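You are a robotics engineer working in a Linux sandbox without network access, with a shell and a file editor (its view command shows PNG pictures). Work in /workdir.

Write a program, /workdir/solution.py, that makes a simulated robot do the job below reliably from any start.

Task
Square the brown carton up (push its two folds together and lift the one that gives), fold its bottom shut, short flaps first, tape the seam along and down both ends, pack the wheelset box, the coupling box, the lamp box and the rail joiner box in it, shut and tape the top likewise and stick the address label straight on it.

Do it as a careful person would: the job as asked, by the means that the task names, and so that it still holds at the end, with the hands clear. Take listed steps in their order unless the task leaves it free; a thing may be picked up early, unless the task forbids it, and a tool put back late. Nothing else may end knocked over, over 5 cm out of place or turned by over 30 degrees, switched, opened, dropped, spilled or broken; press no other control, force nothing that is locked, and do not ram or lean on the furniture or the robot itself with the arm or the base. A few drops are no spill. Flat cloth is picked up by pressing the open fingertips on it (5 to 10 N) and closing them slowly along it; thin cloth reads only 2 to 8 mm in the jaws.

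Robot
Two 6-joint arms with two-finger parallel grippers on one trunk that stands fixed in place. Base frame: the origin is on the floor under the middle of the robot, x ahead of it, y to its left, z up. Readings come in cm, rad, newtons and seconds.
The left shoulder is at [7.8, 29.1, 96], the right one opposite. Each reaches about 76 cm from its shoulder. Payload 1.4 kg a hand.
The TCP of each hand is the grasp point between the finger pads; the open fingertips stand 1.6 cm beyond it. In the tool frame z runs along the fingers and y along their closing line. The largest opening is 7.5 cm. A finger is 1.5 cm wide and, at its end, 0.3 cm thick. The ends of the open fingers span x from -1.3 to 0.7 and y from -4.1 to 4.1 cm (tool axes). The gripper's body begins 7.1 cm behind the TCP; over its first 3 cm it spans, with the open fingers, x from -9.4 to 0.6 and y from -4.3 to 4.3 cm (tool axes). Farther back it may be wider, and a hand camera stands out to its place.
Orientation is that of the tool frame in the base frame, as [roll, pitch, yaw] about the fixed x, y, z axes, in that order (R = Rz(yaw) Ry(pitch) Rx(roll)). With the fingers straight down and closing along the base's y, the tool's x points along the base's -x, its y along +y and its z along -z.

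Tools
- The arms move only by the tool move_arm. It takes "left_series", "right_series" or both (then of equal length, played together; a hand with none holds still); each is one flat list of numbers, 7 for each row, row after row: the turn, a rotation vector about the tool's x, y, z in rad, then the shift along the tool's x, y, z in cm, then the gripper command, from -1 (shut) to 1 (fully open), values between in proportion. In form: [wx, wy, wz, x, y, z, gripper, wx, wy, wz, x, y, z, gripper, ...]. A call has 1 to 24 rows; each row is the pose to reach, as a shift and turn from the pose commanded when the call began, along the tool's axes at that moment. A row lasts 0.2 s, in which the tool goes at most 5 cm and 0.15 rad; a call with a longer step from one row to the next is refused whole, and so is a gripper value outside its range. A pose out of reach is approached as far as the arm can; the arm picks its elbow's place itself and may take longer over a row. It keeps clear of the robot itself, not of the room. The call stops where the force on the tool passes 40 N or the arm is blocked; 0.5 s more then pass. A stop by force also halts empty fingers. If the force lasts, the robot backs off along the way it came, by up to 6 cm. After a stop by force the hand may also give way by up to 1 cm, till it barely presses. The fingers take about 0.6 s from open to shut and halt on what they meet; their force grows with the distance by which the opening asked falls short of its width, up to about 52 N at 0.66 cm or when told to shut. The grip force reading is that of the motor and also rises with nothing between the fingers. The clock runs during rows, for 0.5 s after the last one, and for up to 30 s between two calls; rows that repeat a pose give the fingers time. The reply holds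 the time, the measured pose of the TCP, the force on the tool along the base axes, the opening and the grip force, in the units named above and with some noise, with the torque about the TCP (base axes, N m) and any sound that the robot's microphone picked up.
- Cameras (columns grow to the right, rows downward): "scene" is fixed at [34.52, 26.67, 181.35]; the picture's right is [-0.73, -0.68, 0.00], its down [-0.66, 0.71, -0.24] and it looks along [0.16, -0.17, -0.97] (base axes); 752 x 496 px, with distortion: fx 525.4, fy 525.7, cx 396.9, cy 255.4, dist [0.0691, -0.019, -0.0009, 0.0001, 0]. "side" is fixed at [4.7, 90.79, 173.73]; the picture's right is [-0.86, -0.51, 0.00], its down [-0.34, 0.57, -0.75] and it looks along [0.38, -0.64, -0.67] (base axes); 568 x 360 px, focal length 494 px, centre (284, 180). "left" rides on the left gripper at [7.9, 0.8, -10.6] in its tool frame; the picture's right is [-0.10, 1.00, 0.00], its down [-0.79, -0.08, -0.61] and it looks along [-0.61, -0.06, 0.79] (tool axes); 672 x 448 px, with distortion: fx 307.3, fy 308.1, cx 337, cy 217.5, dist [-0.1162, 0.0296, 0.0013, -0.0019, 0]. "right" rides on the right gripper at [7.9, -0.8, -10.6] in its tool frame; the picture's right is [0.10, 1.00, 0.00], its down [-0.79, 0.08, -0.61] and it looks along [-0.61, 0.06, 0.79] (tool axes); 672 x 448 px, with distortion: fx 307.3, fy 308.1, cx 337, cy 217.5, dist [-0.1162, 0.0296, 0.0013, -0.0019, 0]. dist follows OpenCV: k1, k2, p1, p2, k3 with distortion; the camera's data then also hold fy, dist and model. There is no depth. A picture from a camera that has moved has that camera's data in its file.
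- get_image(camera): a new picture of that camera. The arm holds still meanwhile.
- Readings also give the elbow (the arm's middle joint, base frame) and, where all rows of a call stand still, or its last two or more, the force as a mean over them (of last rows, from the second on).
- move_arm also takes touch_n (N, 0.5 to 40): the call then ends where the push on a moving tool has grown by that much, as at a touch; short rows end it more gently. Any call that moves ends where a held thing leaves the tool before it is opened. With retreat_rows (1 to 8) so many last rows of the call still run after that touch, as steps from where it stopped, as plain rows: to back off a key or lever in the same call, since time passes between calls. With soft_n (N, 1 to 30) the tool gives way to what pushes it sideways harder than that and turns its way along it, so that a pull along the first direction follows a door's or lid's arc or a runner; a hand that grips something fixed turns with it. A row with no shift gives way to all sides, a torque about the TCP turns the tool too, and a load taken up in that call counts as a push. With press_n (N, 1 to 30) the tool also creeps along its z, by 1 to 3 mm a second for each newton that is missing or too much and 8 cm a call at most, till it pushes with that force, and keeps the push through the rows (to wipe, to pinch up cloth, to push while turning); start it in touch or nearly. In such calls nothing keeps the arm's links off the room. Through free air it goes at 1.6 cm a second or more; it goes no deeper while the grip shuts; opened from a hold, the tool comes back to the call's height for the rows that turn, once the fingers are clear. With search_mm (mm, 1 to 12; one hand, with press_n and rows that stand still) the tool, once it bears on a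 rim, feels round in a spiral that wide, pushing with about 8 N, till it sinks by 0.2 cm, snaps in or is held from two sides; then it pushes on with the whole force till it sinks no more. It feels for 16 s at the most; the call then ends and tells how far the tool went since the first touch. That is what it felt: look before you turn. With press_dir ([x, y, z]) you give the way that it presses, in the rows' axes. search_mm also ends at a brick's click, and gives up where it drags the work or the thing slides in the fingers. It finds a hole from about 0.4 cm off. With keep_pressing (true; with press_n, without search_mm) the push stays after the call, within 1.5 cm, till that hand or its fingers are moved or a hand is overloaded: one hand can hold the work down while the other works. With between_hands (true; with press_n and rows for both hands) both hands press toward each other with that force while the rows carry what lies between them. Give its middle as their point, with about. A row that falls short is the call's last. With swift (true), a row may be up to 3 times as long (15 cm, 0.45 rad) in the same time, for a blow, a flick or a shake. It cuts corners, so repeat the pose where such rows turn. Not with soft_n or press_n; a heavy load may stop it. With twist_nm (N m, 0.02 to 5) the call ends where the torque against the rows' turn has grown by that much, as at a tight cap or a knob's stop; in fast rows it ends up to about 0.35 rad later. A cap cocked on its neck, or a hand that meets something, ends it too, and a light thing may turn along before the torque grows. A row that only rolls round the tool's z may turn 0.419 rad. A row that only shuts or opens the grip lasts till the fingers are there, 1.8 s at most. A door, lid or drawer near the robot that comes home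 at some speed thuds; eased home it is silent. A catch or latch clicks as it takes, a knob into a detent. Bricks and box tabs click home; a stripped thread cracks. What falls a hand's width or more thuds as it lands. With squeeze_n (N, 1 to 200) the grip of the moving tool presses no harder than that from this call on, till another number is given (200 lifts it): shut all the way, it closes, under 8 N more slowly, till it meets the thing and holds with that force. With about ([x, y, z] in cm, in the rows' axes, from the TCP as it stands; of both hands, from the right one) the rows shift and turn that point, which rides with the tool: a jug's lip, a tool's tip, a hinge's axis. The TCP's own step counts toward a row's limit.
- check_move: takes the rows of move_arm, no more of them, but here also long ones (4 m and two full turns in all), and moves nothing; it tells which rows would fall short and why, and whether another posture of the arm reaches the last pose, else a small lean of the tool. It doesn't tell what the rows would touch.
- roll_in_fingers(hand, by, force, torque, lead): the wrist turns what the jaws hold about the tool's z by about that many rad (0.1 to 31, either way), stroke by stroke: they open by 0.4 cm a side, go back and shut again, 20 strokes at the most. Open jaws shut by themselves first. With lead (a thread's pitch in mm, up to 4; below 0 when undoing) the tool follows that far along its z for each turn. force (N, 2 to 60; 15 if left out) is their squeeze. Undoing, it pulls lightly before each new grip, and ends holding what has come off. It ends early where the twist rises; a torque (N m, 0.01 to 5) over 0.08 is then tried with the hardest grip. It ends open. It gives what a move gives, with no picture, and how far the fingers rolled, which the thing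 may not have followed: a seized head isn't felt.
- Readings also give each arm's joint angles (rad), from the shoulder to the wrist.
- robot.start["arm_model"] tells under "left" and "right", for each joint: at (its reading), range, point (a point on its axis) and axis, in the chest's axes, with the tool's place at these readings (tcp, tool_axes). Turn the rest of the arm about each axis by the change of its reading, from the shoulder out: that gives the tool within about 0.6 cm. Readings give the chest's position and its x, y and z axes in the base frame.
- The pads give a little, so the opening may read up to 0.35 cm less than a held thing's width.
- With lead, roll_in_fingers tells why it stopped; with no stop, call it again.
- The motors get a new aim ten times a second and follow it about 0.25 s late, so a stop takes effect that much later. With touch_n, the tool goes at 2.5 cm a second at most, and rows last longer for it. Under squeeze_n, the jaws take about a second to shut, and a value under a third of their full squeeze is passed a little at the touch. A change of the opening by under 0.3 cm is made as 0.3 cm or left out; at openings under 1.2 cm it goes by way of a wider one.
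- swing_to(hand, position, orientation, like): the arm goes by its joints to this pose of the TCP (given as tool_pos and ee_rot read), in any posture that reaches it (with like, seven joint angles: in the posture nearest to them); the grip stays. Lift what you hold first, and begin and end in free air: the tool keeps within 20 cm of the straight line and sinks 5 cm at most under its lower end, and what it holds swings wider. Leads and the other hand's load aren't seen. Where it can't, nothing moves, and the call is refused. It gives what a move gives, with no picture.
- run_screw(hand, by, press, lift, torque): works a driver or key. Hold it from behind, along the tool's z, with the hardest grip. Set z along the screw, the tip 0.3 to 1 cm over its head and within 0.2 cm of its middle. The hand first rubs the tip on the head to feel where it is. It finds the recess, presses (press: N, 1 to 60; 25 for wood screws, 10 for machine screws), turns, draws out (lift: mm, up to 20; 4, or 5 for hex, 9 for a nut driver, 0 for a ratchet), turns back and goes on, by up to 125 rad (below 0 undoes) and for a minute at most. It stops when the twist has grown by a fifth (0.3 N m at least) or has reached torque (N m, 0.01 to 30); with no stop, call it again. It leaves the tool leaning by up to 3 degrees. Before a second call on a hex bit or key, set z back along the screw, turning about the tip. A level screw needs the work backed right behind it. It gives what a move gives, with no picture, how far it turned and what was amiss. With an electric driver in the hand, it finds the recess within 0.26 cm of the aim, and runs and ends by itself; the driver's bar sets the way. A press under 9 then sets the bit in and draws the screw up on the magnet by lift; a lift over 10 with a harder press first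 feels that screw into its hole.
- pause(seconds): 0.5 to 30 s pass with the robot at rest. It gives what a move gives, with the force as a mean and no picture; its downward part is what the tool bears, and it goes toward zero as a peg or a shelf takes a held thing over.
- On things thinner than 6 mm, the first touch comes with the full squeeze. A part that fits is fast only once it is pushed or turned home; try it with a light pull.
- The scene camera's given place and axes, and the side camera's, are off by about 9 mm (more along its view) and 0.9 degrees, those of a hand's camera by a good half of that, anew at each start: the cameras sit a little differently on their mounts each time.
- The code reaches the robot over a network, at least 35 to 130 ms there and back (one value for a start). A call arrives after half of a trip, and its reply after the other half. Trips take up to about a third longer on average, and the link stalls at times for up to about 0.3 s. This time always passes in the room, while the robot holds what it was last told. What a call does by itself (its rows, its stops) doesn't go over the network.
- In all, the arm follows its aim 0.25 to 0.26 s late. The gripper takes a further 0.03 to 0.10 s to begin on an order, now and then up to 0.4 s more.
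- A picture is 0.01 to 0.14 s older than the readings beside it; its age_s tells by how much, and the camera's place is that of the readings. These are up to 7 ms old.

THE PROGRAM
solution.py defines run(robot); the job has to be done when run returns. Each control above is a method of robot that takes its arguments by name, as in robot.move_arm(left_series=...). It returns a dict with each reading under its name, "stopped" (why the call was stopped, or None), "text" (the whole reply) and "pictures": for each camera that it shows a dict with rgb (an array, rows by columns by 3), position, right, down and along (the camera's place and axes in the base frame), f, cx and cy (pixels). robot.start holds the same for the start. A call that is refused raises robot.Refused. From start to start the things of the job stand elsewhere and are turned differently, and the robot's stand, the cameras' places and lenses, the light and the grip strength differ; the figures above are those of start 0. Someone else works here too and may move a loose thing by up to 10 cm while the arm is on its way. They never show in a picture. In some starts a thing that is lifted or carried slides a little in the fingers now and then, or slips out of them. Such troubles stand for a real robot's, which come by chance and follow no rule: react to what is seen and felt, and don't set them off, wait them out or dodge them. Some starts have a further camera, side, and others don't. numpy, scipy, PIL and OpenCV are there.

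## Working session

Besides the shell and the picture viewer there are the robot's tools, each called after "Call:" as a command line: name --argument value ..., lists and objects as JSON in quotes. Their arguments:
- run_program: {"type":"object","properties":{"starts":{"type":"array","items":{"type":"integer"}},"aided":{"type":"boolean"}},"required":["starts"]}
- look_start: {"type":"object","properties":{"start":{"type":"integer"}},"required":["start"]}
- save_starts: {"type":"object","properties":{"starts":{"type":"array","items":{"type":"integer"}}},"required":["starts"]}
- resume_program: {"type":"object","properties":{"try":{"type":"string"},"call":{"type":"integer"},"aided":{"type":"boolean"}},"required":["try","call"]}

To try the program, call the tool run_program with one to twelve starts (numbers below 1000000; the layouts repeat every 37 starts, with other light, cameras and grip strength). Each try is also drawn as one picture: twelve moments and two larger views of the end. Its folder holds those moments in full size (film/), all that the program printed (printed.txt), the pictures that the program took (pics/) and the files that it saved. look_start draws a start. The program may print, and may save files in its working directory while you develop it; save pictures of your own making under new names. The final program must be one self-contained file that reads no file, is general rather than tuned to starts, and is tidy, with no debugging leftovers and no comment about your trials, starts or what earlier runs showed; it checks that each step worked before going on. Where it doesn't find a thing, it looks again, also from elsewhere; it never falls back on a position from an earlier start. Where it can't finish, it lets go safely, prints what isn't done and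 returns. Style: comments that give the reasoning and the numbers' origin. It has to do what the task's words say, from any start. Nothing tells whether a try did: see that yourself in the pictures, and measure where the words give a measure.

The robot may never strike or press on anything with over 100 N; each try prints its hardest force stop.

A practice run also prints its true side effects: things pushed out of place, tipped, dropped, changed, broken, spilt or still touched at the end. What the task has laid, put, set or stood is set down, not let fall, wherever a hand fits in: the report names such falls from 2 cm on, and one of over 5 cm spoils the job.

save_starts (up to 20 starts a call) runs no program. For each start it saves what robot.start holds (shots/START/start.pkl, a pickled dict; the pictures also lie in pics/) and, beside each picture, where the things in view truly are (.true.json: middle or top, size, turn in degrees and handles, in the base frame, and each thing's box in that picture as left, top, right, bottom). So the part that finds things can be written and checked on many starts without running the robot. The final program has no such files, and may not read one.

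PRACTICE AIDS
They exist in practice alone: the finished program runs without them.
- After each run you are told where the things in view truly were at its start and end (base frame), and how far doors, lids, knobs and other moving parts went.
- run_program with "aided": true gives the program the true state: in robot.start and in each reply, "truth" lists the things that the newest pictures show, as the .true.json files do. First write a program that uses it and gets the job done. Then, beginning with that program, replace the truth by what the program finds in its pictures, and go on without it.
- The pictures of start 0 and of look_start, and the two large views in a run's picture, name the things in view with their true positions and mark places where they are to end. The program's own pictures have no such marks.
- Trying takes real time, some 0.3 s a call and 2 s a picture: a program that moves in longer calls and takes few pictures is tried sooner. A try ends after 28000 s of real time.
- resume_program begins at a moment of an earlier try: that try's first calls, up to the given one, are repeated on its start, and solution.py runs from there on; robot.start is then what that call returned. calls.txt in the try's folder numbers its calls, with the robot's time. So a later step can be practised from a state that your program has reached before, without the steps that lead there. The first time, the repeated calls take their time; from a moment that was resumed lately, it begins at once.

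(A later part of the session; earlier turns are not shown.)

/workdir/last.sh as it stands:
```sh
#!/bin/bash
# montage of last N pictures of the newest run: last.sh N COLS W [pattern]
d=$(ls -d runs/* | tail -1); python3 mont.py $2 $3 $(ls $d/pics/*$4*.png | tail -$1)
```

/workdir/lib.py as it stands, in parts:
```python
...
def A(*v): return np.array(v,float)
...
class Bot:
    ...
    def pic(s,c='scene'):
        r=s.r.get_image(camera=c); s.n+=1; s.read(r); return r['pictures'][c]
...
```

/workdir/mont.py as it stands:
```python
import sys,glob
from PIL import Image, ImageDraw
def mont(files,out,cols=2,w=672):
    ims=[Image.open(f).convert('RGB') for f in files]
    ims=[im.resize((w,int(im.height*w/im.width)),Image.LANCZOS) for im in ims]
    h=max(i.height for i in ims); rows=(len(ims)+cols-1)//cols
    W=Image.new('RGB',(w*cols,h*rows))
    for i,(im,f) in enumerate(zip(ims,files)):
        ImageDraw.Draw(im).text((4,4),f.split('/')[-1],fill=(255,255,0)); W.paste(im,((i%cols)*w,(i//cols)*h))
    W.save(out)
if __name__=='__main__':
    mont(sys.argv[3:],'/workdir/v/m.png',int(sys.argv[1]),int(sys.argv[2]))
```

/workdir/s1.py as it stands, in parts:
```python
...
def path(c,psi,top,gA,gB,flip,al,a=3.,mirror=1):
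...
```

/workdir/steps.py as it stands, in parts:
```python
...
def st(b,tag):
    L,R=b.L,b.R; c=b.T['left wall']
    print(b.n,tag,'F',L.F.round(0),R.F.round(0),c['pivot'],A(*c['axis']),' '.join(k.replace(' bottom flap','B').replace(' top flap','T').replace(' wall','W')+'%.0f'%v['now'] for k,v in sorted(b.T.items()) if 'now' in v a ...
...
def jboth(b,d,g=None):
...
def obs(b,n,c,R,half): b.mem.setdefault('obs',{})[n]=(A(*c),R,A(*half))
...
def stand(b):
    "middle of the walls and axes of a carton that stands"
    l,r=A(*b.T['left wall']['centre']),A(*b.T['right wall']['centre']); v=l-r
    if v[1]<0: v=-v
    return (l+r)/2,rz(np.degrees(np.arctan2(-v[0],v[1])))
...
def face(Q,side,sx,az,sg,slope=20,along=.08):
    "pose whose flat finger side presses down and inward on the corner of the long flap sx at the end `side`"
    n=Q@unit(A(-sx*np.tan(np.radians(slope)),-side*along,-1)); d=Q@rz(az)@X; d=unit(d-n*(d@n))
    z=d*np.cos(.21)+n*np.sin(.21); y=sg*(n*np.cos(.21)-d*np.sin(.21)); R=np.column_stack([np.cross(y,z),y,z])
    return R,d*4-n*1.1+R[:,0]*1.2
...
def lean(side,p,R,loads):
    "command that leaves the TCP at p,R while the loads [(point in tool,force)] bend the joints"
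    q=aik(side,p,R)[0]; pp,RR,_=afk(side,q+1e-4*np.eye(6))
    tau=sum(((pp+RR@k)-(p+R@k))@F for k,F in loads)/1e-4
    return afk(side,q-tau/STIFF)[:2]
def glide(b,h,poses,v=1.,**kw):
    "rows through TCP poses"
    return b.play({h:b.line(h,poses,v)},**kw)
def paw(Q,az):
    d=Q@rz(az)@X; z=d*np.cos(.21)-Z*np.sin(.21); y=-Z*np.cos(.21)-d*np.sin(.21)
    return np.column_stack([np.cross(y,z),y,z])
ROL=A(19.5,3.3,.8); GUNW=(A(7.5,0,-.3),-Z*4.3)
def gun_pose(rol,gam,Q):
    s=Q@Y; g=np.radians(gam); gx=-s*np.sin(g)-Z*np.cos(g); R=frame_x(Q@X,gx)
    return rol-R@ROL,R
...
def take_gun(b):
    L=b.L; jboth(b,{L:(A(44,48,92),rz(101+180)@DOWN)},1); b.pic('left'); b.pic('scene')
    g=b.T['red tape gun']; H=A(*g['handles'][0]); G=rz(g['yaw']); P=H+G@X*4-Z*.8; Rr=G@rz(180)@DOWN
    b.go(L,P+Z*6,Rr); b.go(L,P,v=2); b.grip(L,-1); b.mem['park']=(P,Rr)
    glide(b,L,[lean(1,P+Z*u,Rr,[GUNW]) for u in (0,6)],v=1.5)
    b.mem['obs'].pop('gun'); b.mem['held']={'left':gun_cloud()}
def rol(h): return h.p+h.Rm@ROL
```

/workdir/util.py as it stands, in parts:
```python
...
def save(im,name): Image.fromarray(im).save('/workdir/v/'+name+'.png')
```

View /workdir/v/m.png

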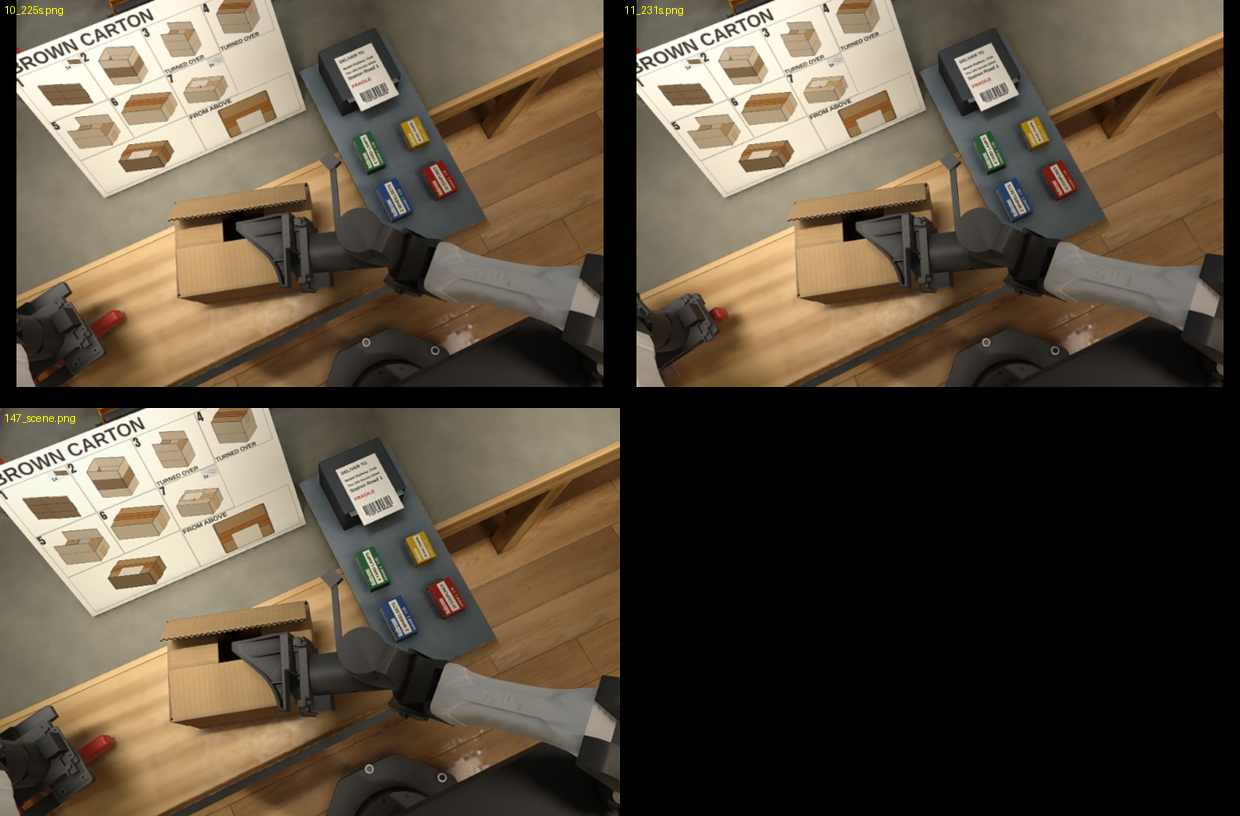

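```bash
cd /workdir; sed -i "s/b.mem\['obs'\].pop('gun');/b.mem['obs'].pop('gun',0);/" steps.py
cat > solution.py <<'E'
import sys; sys.path.insert(0,'/workdir')
from steps import *
def run(robot):
    b=Bot(robot); L,R=b.L,b.R; b.verbose=False
    c,Q=stand(b); print(c,Q[0]); b.mem['obs'].pop('n'); b.mem['obs'].pop('f'); obs(b,'carton',c-Z,Q,(7.6,11,11))
    RP=paw(Q,52)
    def at(z,F): p=c+Q@A(4,-1.5,z)-RP@A(0,4.05,1.6); return lean(-1,p,RP,[(A(-1.5,5,-3),Z*F)])
    p,Rr=at(12.5,0); jboth(b,{R:(p+1.6*Rr[:,2],Rr)},1)
    for z,F in ((10,1),(8.5,5),(7,8),(5,11)):
        glide(b,R,[at(z,F)],v=.7); st(b,f'{z} {Q.T@(R.p+R.Rm@A(0,4.05,1.6)-c)}')
    c,Q=stand(b); obs(b,'carton',c-Z*3.5,Q,(7.6,11,8.5)); b.mem['c']=(c,Q)
    take_gun(b)
    p,Rr=lean(1,*gun_pose(c+Q@A(0,6,9),30,Q),[GUNW]); jboth(b,{L:(p+1.6*Rr[:,2],Rr)}); st(b,f'gun {Q.T@(rol(L)-c)}')
    b.pic('side'); b.pic('right'); b.pic('scene')
E
```

```text
(no output)
```

Call:
resume_program --try "047_start31" --call 102 --aided true

```text
start 31: the program ran to its end; ended at 235 s after 16 calls; force stops 0; side effects: pk gun is still touched; carton back bottom is still touched; carton front bottom is still touched; picture: runs/048_start31/film.png
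truly, at the start (base frame, cm): brown carton middle [48.0, 20.5, 80.2], turned -90.0 degrees; wheelset box middle [45.0, -12.7, 83.1], turned 0.0 degrees; brown carton inside top [44.0, 20.5, 87.6], turned -90.0 degrees; coupling box middle [44.9, -22.1, 82.6], turned 2.0 degrees; lamp box middle [55.3, -12.7, 82.8], turned -2.0 degrees; rail joiner box middle [55.0, -22.1, 82.7], turned -2.0 degrees; address label middle [67.0, -17.5, 88.9], turned -90.0 degrees; spares board middle [56.0, -17.5, 80.7], turned -90.0 degrees; brown carton back bottom flap middle [39.7, 6.0, 81.1], turned to 0.0 degrees (shut 90.0, open 0.0); brown carton right bottom flap middle [40.1, 2.7, 80.4], turned to -0.0 degrees (shut 90.0, open 0.0); brown carton front bottom flap middle [39.7, 20.5, 80.2], turned to 0.0 degrees (shut 90.0, open 0.0); brown carton left bottom flap middle [40.1, 23.8, 80.8], turned to 0.0 degrees (shut 90.0, open 0.0); brown carton back wall middle [48.0, 6.0, 81.1], turned to 178.0 degrees (shut 90.0, open 0.0); label feeder middle [69.6, -17.5, 85.1], turned -90.0 degrees; brown carton right wall middle [48.0, 2.7, 80.4], turned to 2.0 degrees (shut 90.0, open 0.0); brown carton left wall middle [48.0, 23.8, 80.8], turned to 2.0 degrees (shut 90.0, open 0.0)
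truly, at the end (base frame, cm): brown carton middle [44.7, 15.9, 91.9], turned -106.0 degrees; wheelset box middle [45.0, -12.7, 83.1], turned 0.0 degrees; brown carton inside top [51.9, 13.8, 95.7], turned -106.0 degrees; coupling box middle [44.9, -22.1, 82.6], turned 2.0 degrees; lamp box middle [55.3, -12.7, 82.8], turned -2.0 degrees; rail joiner box middle [55.0, -22.1, 82.7], turned -2.0 degrees; address label middle [67.0, -17.5, 88.9], turned -90.0 degrees; brown carton back bottom flap middle [55.6, 12.8, 96.6], turned to 83.2 degrees (shut 90.0, open 0.0); brown carton right bottom flap middle [50.0, 7.1, 95.9], turned to 89.7 degrees (shut 90.0, open 0.0); brown carton front bottom flap middle [48.3, 14.8, 96.4], turned to 90.0 degrees (shut 90.0, open 0.0); red tape gun middle [53.0, 22.5, 115.5], turned -103.0 degrees; brown carton left bottom flap middle [53.8, 20.5, 95.9], turned to 89.7 degrees (shut 90.0, open 0.0); brown carton back wall middle [59.0, 11.8, 91.5], turned to 90.1 degrees (shut 90.0, open 0.0); brown carton right wall middle [48.9, 3.6, 91.7], turned to 89.9 degrees (shut 90.0, open 0.0); brown carton left wall middle [54.7, 24.1, 91.7], turned to 89.9 degrees (shut 90.0, open 0.0); brown carton right top flap middle [48.8, 3.6, 83.8], turned to 0.4 degrees (shut 90.0, open 0.0)
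truly, parts that move: brown carton back bottom flap turns from 90 (shut) to 0 (open) degrees: 0 at the start, 0 to 83.2 on the way, 83.2 at the end; brown carton right bottom flap turns from 90 (shut) to 0 (open) degrees: -0 at the start, -0 to 89.7 on the way, 89.7 at the end; brown carton front bottom flap turns from 90 (shut) to 0 (open) degrees: 0 at the start, 0 to 90 on the way, 90 at the end; brown carton left bottom flap turns from 90 (shut) to 0 (open) degrees: 0 at the start, 0 to 89.7 on the way, 89.7 at the end; brown carton back wall turns from 90 (shut) to 0 (open) degrees: 178 at the start, 90 to 178 on the way, 90.1 at the end; brown carton right wall turns from 90 (shut) to 0 (open) degrees: 2 at the start, 2 to 90 on the way, 89.9 at the end; brown carton left wall turns from 90 (shut) to 0 (open) degrees: 2 at the start, 2 to 90 on the way, 89.9 at the end; brown carton right top flap turns from 90 (shut) to 0 (open) degrees: -0 at the start, -0 to 0.4 on the way, 0.4 at the end
[49.3 14.1 91.9] [0.97 0.22 0.  ]
104 10 [ 4.34 -1.18 11.68] F [-1. -0.  0.] [-2. -3.  7.] [58.5, 22.8, 91.9] [0. 0. 1.] backB35 backT2 frontB44 leftB86 leftW90 rightB86
105 8.5 [ 4.67 -1.19 11.24] F [-0. -1. -1.] [-3. -3. 14.] [59.0, 22.7, 91.9] [0. 0. 1.] backB36 backT5 frontB49 leftB87 leftW90 rightB87
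106 7 [ 5.04 -1.22 10.81] F [ 0. -1. -0.] [-3. -6. 19.] [59.4, 22.6, 91.8] [0. 0. 1.] backB36 backT8 frontB52 leftB87 leftW90 rightB87
107 5 [ 4.01 -1.19  5.74] F [ 0. -0. -0.] [-4. -5. 19.] [61.6, 22.0, 91.5] [ 0.02 -0.01  1.  ] backB83 backT18 frontB90 leftB90 leftW90 rightB90
115 gun [0.49 6.44 9.41] F [ 1.  0. -2.] [-3. -2. 19.] [61.7, 22.0, 91.5] [ 0.02 -0.01  1.  ] backB83 backT18 frontB90 leftB90 leftW90 rightB90
```

```bash
cd /workdir
cat > solution.py <<'E'
import sys; sys.path.insert(0,'/workdir')
from steps import *
def run(robot):
    b=Bot(robot); L,R=b.L,b.R; b.verbose=False
    c,Q=stand(b); print(c,Q[0])
    def to(y,z,gam,F,x=-.4):
        r=glide(b,L,[lean(1,*gun_pose(c+Q@A(x,y,z),gam,Q),[GUNW,(ROL,Q@A(*F))])],v=.7)
        odd=[l for l in r['text'].split('\n') if not l.startswith(('t:','left_','right_','chest'))]
        st(b,f'{Q.T@(rol(L)-c)} {[k for k in b.T if "tape" in k and "gun" not in k]} {odd}')
    to(3,8,20,(0,0,0)); to(3,6.2,20,(0,0,2)); to(3,6.1,20,(0,0,7))
    to(7,6.1,25,(0,-1,7)); to(10,6.1,35,(0,-1,7)); b.pic('side'); b.pic('right')
    to(10,10,35,(0,0,0)); b.pic('side'); b.pic('right'); b.pic('scene')
E
```

```text
(no output)
```

Call:
resume_program --try "048_start31" --call 115 --aided true

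```text
start 31: the program ran to its end; ended at 249 s after 11 calls; force stops 0; side effects: pk gun is still touched; carton back bottom is still touched; carton front bottom is still touched; picture: runs/049_start31/film.png
truly, at the start (base frame, cm): brown carton middle [48.0, 20.5, 80.2], turned -90.0 degrees; wheelset box middle [45.0, -12.7, 83.1], turned 0.0 degrees; brown carton inside top [44.0, 20.5, 87.6], turned -90.0 degrees; coupling box middle [44.9, -22.1, 82.6], turned 2.0 degrees; lamp box middle [55.3, -12.7, 82.8], turned -2.0 degrees; rail joiner box middle [55.0, -22.1, 82.7], turned -2.0 degrees; address label middle [67.0, -17.5, 88.9], turned -90.0 degrees; spares board middle [56.0, -17.5, 80.7], turned -90.0 degrees; brown carton back bottom flap middle [39.7, 6.0, 81.1], turned to 0.0 degrees (shut 90.0, open 0.0); brown carton right bottom flap middle [40.1, 2.7, 80.4], turned to -0.0 degrees (shut 90.0, open 0.0); brown carton front bottom flap middle [39.7, 20.5, 80.2], turned to 0.0 degrees (shut 90.0, open 0.0); brown carton left bottom flap middle [40.1, 23.8, 80.8], turned to 0.0 degrees (shut 90.0, open 0.0); brown carton back wall middle [48.0, 6.0, 81.1], turned to 178.0 degrees (shut 90.0, open 0.0); label feeder middle [69.6, -17.5, 85.1], turned -90.0 degrees; brown carton right wall middle [48.0, 2.7, 80.4], turned to 2.0 degrees (shut 90.0, open 0.0); brown carton left wall middle [48.0, 23.8, 80.8], turned to 2.0 degrees (shut 90.0, open 0.0)
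truly, at the end (base frame, cm): brown carton middle [44.7, 15.9, 91.9], turned -106.0 degrees; wheelset box middle [45.0, -12.7, 83.1], turned 0.0 degrees; brown carton inside top [51.9, 13.8, 95.7], turned -106.0 degrees; coupling box middle [44.9, -22.1, 82.6], turned 2.0 degrees; lamp box middle [55.3, -12.7, 82.8], turned -2.0 degrees; rail joiner box middle [55.0, -22.1, 82.7], turned -2.0 degrees; address label middle [67.0, -17.5, 88.9], turned -90.0 degrees; brown carton back bottom flap middle [55.6, 12.8, 96.6], turned to 83.4 degrees (shut 90.0, open 0.0); brown carton right bottom flap middle [50.1, 7.1, 95.9], turned to 90.0 degrees (shut 90.0, open 0.0); brown carton front bottom flap middle [48.4, 14.8, 96.3], turned to 90.3 degrees (shut 90.0, open 0.0); red tape gun middle [54.0, 27.7, 116.1], turned -104.0 degrees; brown carton left bottom flap middle [53.9, 20.5, 95.9], turned to 90.0 degrees (shut 90.0, open 0.0); brown carton back wall middle [59.0, 11.8, 91.5], turned to 90.1 degrees (shut 90.0, open 0.0); brown carton right wall middle [49.0, 3.6, 91.7], turned to 89.9 degrees (shut 90.0, open 0.0); brown carton left wall middle [54.8, 24.1, 91.7], turned to 89.9 degrees (shut 90.0, open 0.0); brown carton right top flap middle [48.8, 3.6, 83.8], turned to 0.4 degrees (shut 90.0, open 0.0)
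truly, parts that move: brown carton back bottom flap turns from 90 (shut) to 0 (open) degrees: 0 at the start, 0 to 88.8 on the way, 83.4 at the end; brown carton right bottom flap turns from 90 (shut) to 0 (open) degrees: -0 at the start, -0 to 90 on the way, 90 at the end; brown carton front bottom flap turns from 90 (shut) to 0 (open) degrees: 0 at the start, 0 to 90.3 on the way, 90.3 at the end; brown carton left bottom flap turns from 90 (shut) to 0 (open) degrees: 0 at the start, 0 to 90 on the way, 90 at the end; brown carton back wall turns from 90 (shut) to 0 (open) degrees: 178 at the start, 90 to 178 on the way, 90.1 at the end; brown carton right wall turns from 90 (shut) to 0 (open) degrees: 2 at the start, 2 to 90 on the way, 89.9 at the end; brown carton left wall turns from 90 (shut) to 0 (open) degrees: 2 at the start, 2 to 90 on the way, 89.9 at the end; brown carton right top flap turns from 90 (shut) to 0 (open) degrees: -0 at the start, -0 to 0.4 on the way, 0.4 at the end
[51.8  13.85 91.7 ] [0.96 0.27 0.  ]
116 [0.79 4.15 9.23] [] ["left joints allow a turn about the tool's z of: [2.269, -1.571]"] F [ 3.  2. -2.] [-4. -3. 19.] [61.7, 22.0, 91.5] [ 0.02 -0.01  1.  ] backB83 backT18 frontB90 leftB90 leftW90 rightB90
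117 [1.54 4.82 8.25] [] ["left joints allow a turn about the tool's z of: [2.269, -1.571]"] F [4. 2. 2.] [-4. -4. 18.] [61.7, 22.0, 91.5] [ 0.02 -0.01  1.  ] backB83 backT18 frontB90 leftB90 leftW90 rightB90
118 [0.83 5.44 7.05] [] ["left joints allow a turn about the tool's z of: [2.269, -1.745]"] F [1. 5. 5.] [-3. -2. 18.] [61.7, 22.0, 91.5] [ 0.02 -0.01  1.  ] backB84 backT18 frontB90 leftB90 leftW90 rightB90
   !! ['heard: rip']
119 [-0.21  7.54  6.12] [] ["left joints allow a turn about the tool's z of: [2.443, -1.571]", 'heard: rip'] F [-2. -0.  3.] [-2. -1. 19.] [61.7, 22.0, 91.5] [ 0.02 -0.01  1.  ] backB89 backT18 frontB90 leftB90 leftW90 rightB90
120 [-0.4   9.95  5.99] [] ["left joints allow a turn about the tool's z of: [2.443, -1.396]"] F [-3. -1.  4.] [-1. -1. 18.] [61.7, 22.0, 91.5] [ 0.02 -0.01  1.  ] backB88 backT18 frontB90 leftB90 leftW90 rightB90
123 [-0.03 10.46 10.24] [] ["left joints allow a turn about the tool's z of: [2.618, -1.396]"] F [-0.  1. -6.] [-3. -2. 18.] [61.7, 22.0, 91.5] [ 0.02 -0.01  1.  ] backB83 backT18 frontB90 leftB90 leftW90 rightB90
```

```bash
cd /workdir; ./last.sh 5 3 500
```

```text
(no output)
```

View /workdir/v/m.png

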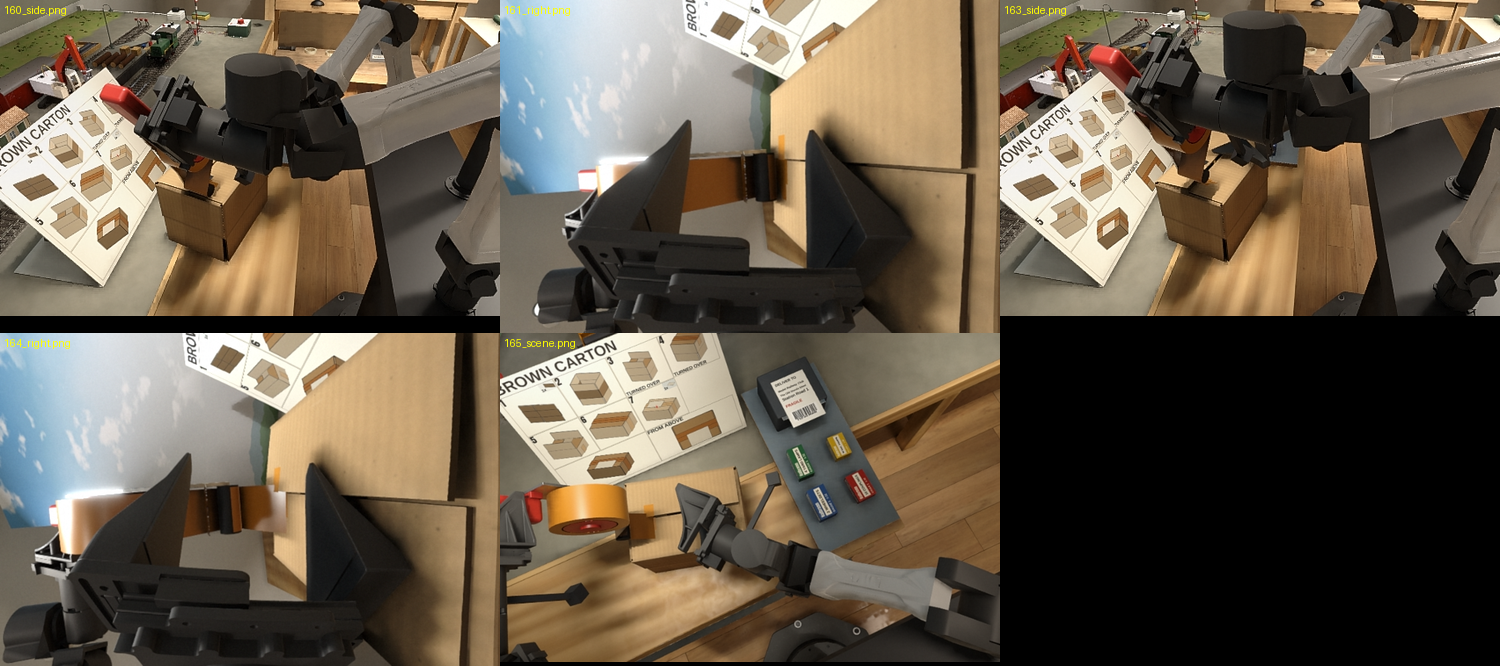

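```bash
cd /workdir; cat > crop.py <<'E'
import sys,glob; from PIL import Image
# crop.py scale name:x0,y0,x1,y1 ... (names: suffix of a picture in the newest run)
d=sorted(glob.glob('/workdir/runs/*'))[-1]; s=float(sys.argv[1]); ims=[]
for a in sys.argv[2:]:
    n,b=a.split(':'); f=n if '/' in n else sorted(glob.glob(f'{d}/pics/*{n}*.png'))[-1]; b=[int(x) for x in b.split(',')]
    im=Image.open(f).convert('RGB').crop(b); ims.append(im.resize((int(im.width*s),int(im.height*s)),Image.LANCZOS))
m=Image.new('RGB',(sum(i.width for i in ims),max(i.height for i in ims))); x=0
for i in ims: m.paste(i,(x,0)); x+=i.width
m.save('/workdir/v/m.png')
E
python3 crop.py 3.2 161_:270,150,430,320 164_:240,150,420,320 165_:160,220,280,360
```

```text
(no output)
```

View /workdir/v/m.png

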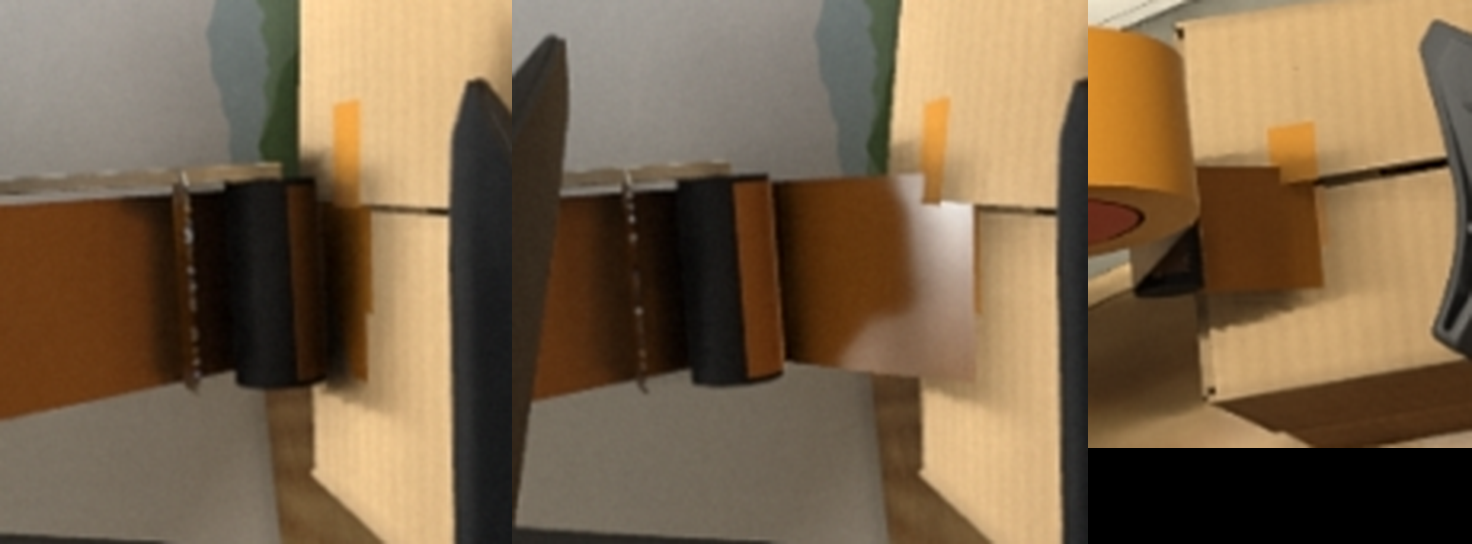

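```bash
cd /workdir
cat > solution.py <<'E'
import sys; sys.path.insert(0,'/workdir')
from steps import *
def run(robot):
    b=Bot(robot); L,R=b.L,b.R; b.verbose=False
    c,Q=stand(b); print(list(b.T))
    def to(y,z,gam,F,x=1.2):
        r=glide(b,L,[lean(1,*gun_pose(c+Q@A(x,y,z),gam,Q),[GUNW,(ROL,Q@A(*F))])],v=.5)
        odd=[l for l in r['text'].split('\n') if not l.startswith(('t:','left','right_','chest'))]
        print(b.n,gam,Q.T@(rol(L)-c),odd,Q.T@L.F,b.T['back bottom flap']['now'],b.T['left wall']['pivot'])
    to(6,9,30,(0,0,0)); to(6,6.2,30,(0,0,3)); to(6,6.1,30,(0,0,11))
    to(8,6.1,33,(0,-2,11)); to(10.5,6.1,38,(0,-2,11)); b.pic('right')
    to(11.5,5.8,45,(0,1,9)); to(12.1,4.8,50,(0,4,3)); to(12.1,2.5,55,(0,4,2)); to(12.1,0,55,(0,4,2)); b.pic('side'); b.pic('right')
    to(14,-.5,55,(0,0,0)); b.pic('side')
E
```

```text
(no output)
```

Call:
resume_program --try "048_start31" --call 115 --aided true

```text
start 31: the program ran to its end; ended at 255 s after 14 calls; force stops 0; side effects: pk gun is still touched; carton front bottom is still touched; picture: runs/050_start31/film.png
truly, at the start (base frame, cm): brown carton middle [48.0, 20.5, 80.2], turned -90.0 degrees; wheelset box middle [45.0, -12.7, 83.1], turned 0.0 degrees; brown carton inside top [44.0, 20.5, 87.6], turned -90.0 degrees; coupling box middle [44.9, -22.1, 82.6], turned 2.0 degrees; lamp box middle [55.3, -12.7, 82.8], turned -2.0 degrees; rail joiner box middle [55.0, -22.1, 82.7], turned -2.0 degrees; address label middle [67.0, -17.5, 88.9], turned -90.0 degrees; spares board middle [56.0, -17.5, 80.7], turned -90.0 degrees; brown carton back bottom flap middle [39.7, 6.0, 81.1], turned to 0.0 degrees (shut 90.0, open 0.0); brown carton right bottom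 flap middle [40.1, 2.7, 80.4], turned to -0.0 degrees (shut 90.0, open 0.0); brown carton front bottom flap middle [39.7, 20.5, 80.2], turned to 0.0 degrees (shut 90.0, open 0.0); brown carton left bottom flap middle [40.1, 23.8, 80.8], turned to 0.0 degrees (shut 90.0, open 0.0); brown carton back wall middle [48.0, 6.0, 81.1], turned to 178.0 degrees (shut 90.0, open 0.0); label feeder middle [69.6, -17.5, 85.1], turned -90.0 degrees; brown carton right wall middle [48.0, 2.7, 80.4], turned to 2.0 degrees (shut 90.0, open 0.0); brown carton left wall middle [48.0, 23.8, 80.8], turned to 2.0 degrees (shut 90.0, open 0.0)
truly, at the end (base frame, cm): brown carton middle [44.7, 15.9, 91.9], turned -106.0 degrees; wheelset box middle [45.0, -12.7, 83.1], turned 0.0 degrees; brown carton inside top [51.9, 13.8, 95.7], turned -106.0 degrees; coupling box middle [44.9, -22.1, 82.6], turned 2.0 degrees; lamp box middle [55.3, -12.7, 82.8], turned -2.0 degrees; rail joiner box middle [55.0, -22.1, 82.7], turned -2.0 degrees; address label middle [67.0, -17.5, 88.9], turned -90.0 degrees; brown carton back bottom flap middle [55.6, 12.8, 96.2], turned to 89.8 degrees (shut 90.0, open 0.0); brown carton right bottom flap middle [50.1, 7.1, 95.9], turned to 90.0 degrees (shut 90.0, open 0.0); brown carton front bottom flap middle [48.4, 14.8, 96.3], turned to 90.3 degrees (shut 90.0, open 0.0); red tape gun middle [58.0, 35.3, 103.6], turned -105.0 degrees; brown carton left bottom flap middle [53.9, 20.5, 95.9], turned to 90.0 degrees (shut 90.0, open 0.0); brown carton back wall middle [59.0, 11.8, 91.5], turned to 90.2 degrees (shut 90.0, open 0.0); brown carton right wall middle [49.0, 3.6, 91.7], turned to 89.8 degrees (shut 90.0, open 0.0); brown carton left wall middle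 [54.8, 24.1, 91.7], turned to 89.8 degrees (shut 90.0, open 0.0); brown carton right top flap middle [48.8, 3.6, 83.8], turned to 0.4 degrees (shut 90.0, open 0.0)
truly, parts that move: brown carton back bottom flap turns from 90 (shut) to 0 (open) degrees: 0 at the start, 0 to 89.8 on the way, 89.8 at the end; brown carton right bottom flap turns from 90 (shut) to 0 (open) degrees: -0 at the start, -0 to 90 on the way, 90 at the end; brown carton front bottom flap turns from 90 (shut) to 0 (open) degrees: 0 at the start, 0 to 90.3 on the way, 90.3 at the end; brown carton left bottom flap turns from 90 (shut) to 0 (open) degrees: 0 at the start, 0 to 90 on the way, 90 at the end; brown carton back wall turns from 90 (shut) to 0 (open) degrees: 178 at the start, 90.1 to 178 on the way, 90.2 at the end; brown carton right wall turns from 90 (shut) to 0 (open) degrees: 2 at the start, 2 to 89.9 on the way, 89.8 at the end; brown carton left wall turns from 90 (shut) to 0 (open) degrees: 2 at the start, 2 to 89.9 on the way, 89.8 at the end; brown carton back top flap turns from 90 (shut) to 0 (open) degrees: 18 at the start, 18 to 18.2 on the way, 18.2 at the end
['brown carton', 'wheelset box', 'inside', 'coupling box', 'lamp box', 'rail joiner box', 'address label', 'spares board', 'back bottom flap', 'right bottom flap', 'front bottom flap', 'left bottom flap', 'back wall', 'label feeder', 'right wall', 'left wall', 'red tape gun', 'left top flap', 'front top flap', 'right top flap', 'back top flap']
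116 30 [1.58 6.27 9.42] [] [-2.73 -0.25 -5.7 ] 83.2 [61.7, 22.0, 91.5]
   !! ['heard: rip']
117 30 [1.27 6.23 6.25] ['heard: rip'] [-0.04 -0.22  1.2 ] 89.3 [61.7, 22.0, 91.5]
118 30 [1.28 6.19 5.8 ] [] [0.62 1.11 9.7 ] 89.6 [61.7, 22.0, 91.5]
119 33 [1.36 8.48 5.75] ['heard: rip'] [-0.23 -2.14  7.7 ] 89.8 [61.7, 22.0, 91.5]
120 38 [ 1.36 10.97  5.74] ['heard: rip'] [-0.07 -0.85  5.8 ] 89.8 [61.7, 22.0, 91.5]
122 45 [-0.55 12.39  2.02] [] [ 0.04  0.95 -3.5 ] 89.8 [61.7, 22.0, 91.5]
123 50 [ 0.48 11.98  3.57] [] [-0.2   1.09 -3.6 ] 89.8 [61.7, 22.0, 91.5]
124 55 [ 0.85 11.97  1.91] [] [ 1.43  4.87 -2.8 ] 89.8 [61.7, 22.0, 91.5]
125 55 [ 0.84 11.98 -0.56] [] [ 0.13  2.84 -3.  ] 89.8 [61.7, 22.0, 91.5]
128 55 [ 1.46 14.11 -0.13] [] [ 0.56 -0.15 -4.  ] 89.8 [61.7, 22.0, 91.5]
```

```bash
cd /workdir; python3 crop.py 2.4 $(ls runs/050*/pics/*_right.png | sed -n 1p):240,130,430,330 $(ls runs/050*/pics/*_right.png | sed -n 2p):240,130,430,330 $(ls runs/050*/pics/*_side.png | sed -n 1p):150,120,300,320 side:150,120,300,320
```

```text
(no output)
```

View /workdir/v/m.png

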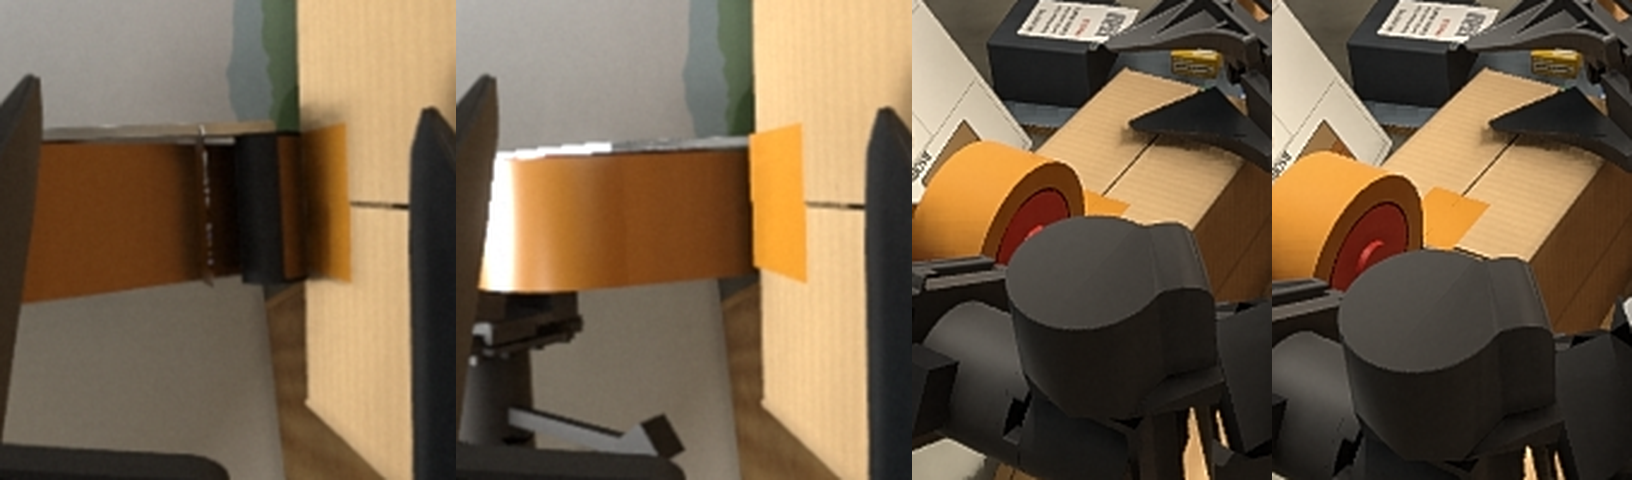

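```bash
cd /workdir; ls
```

```text
__pycache__
aik.py
crop.py
fitk.py
geo.py
kin.py
last.sh
lib.py
model.pkl
mont.py
pics
plan.py
runs
s1.py
s2.py
s3.py
s4.py
s5.py
shots
solution.py
start0
states
steps.py
tab.py
tab2.py
tab3.py
tops.py
util.py
v
```

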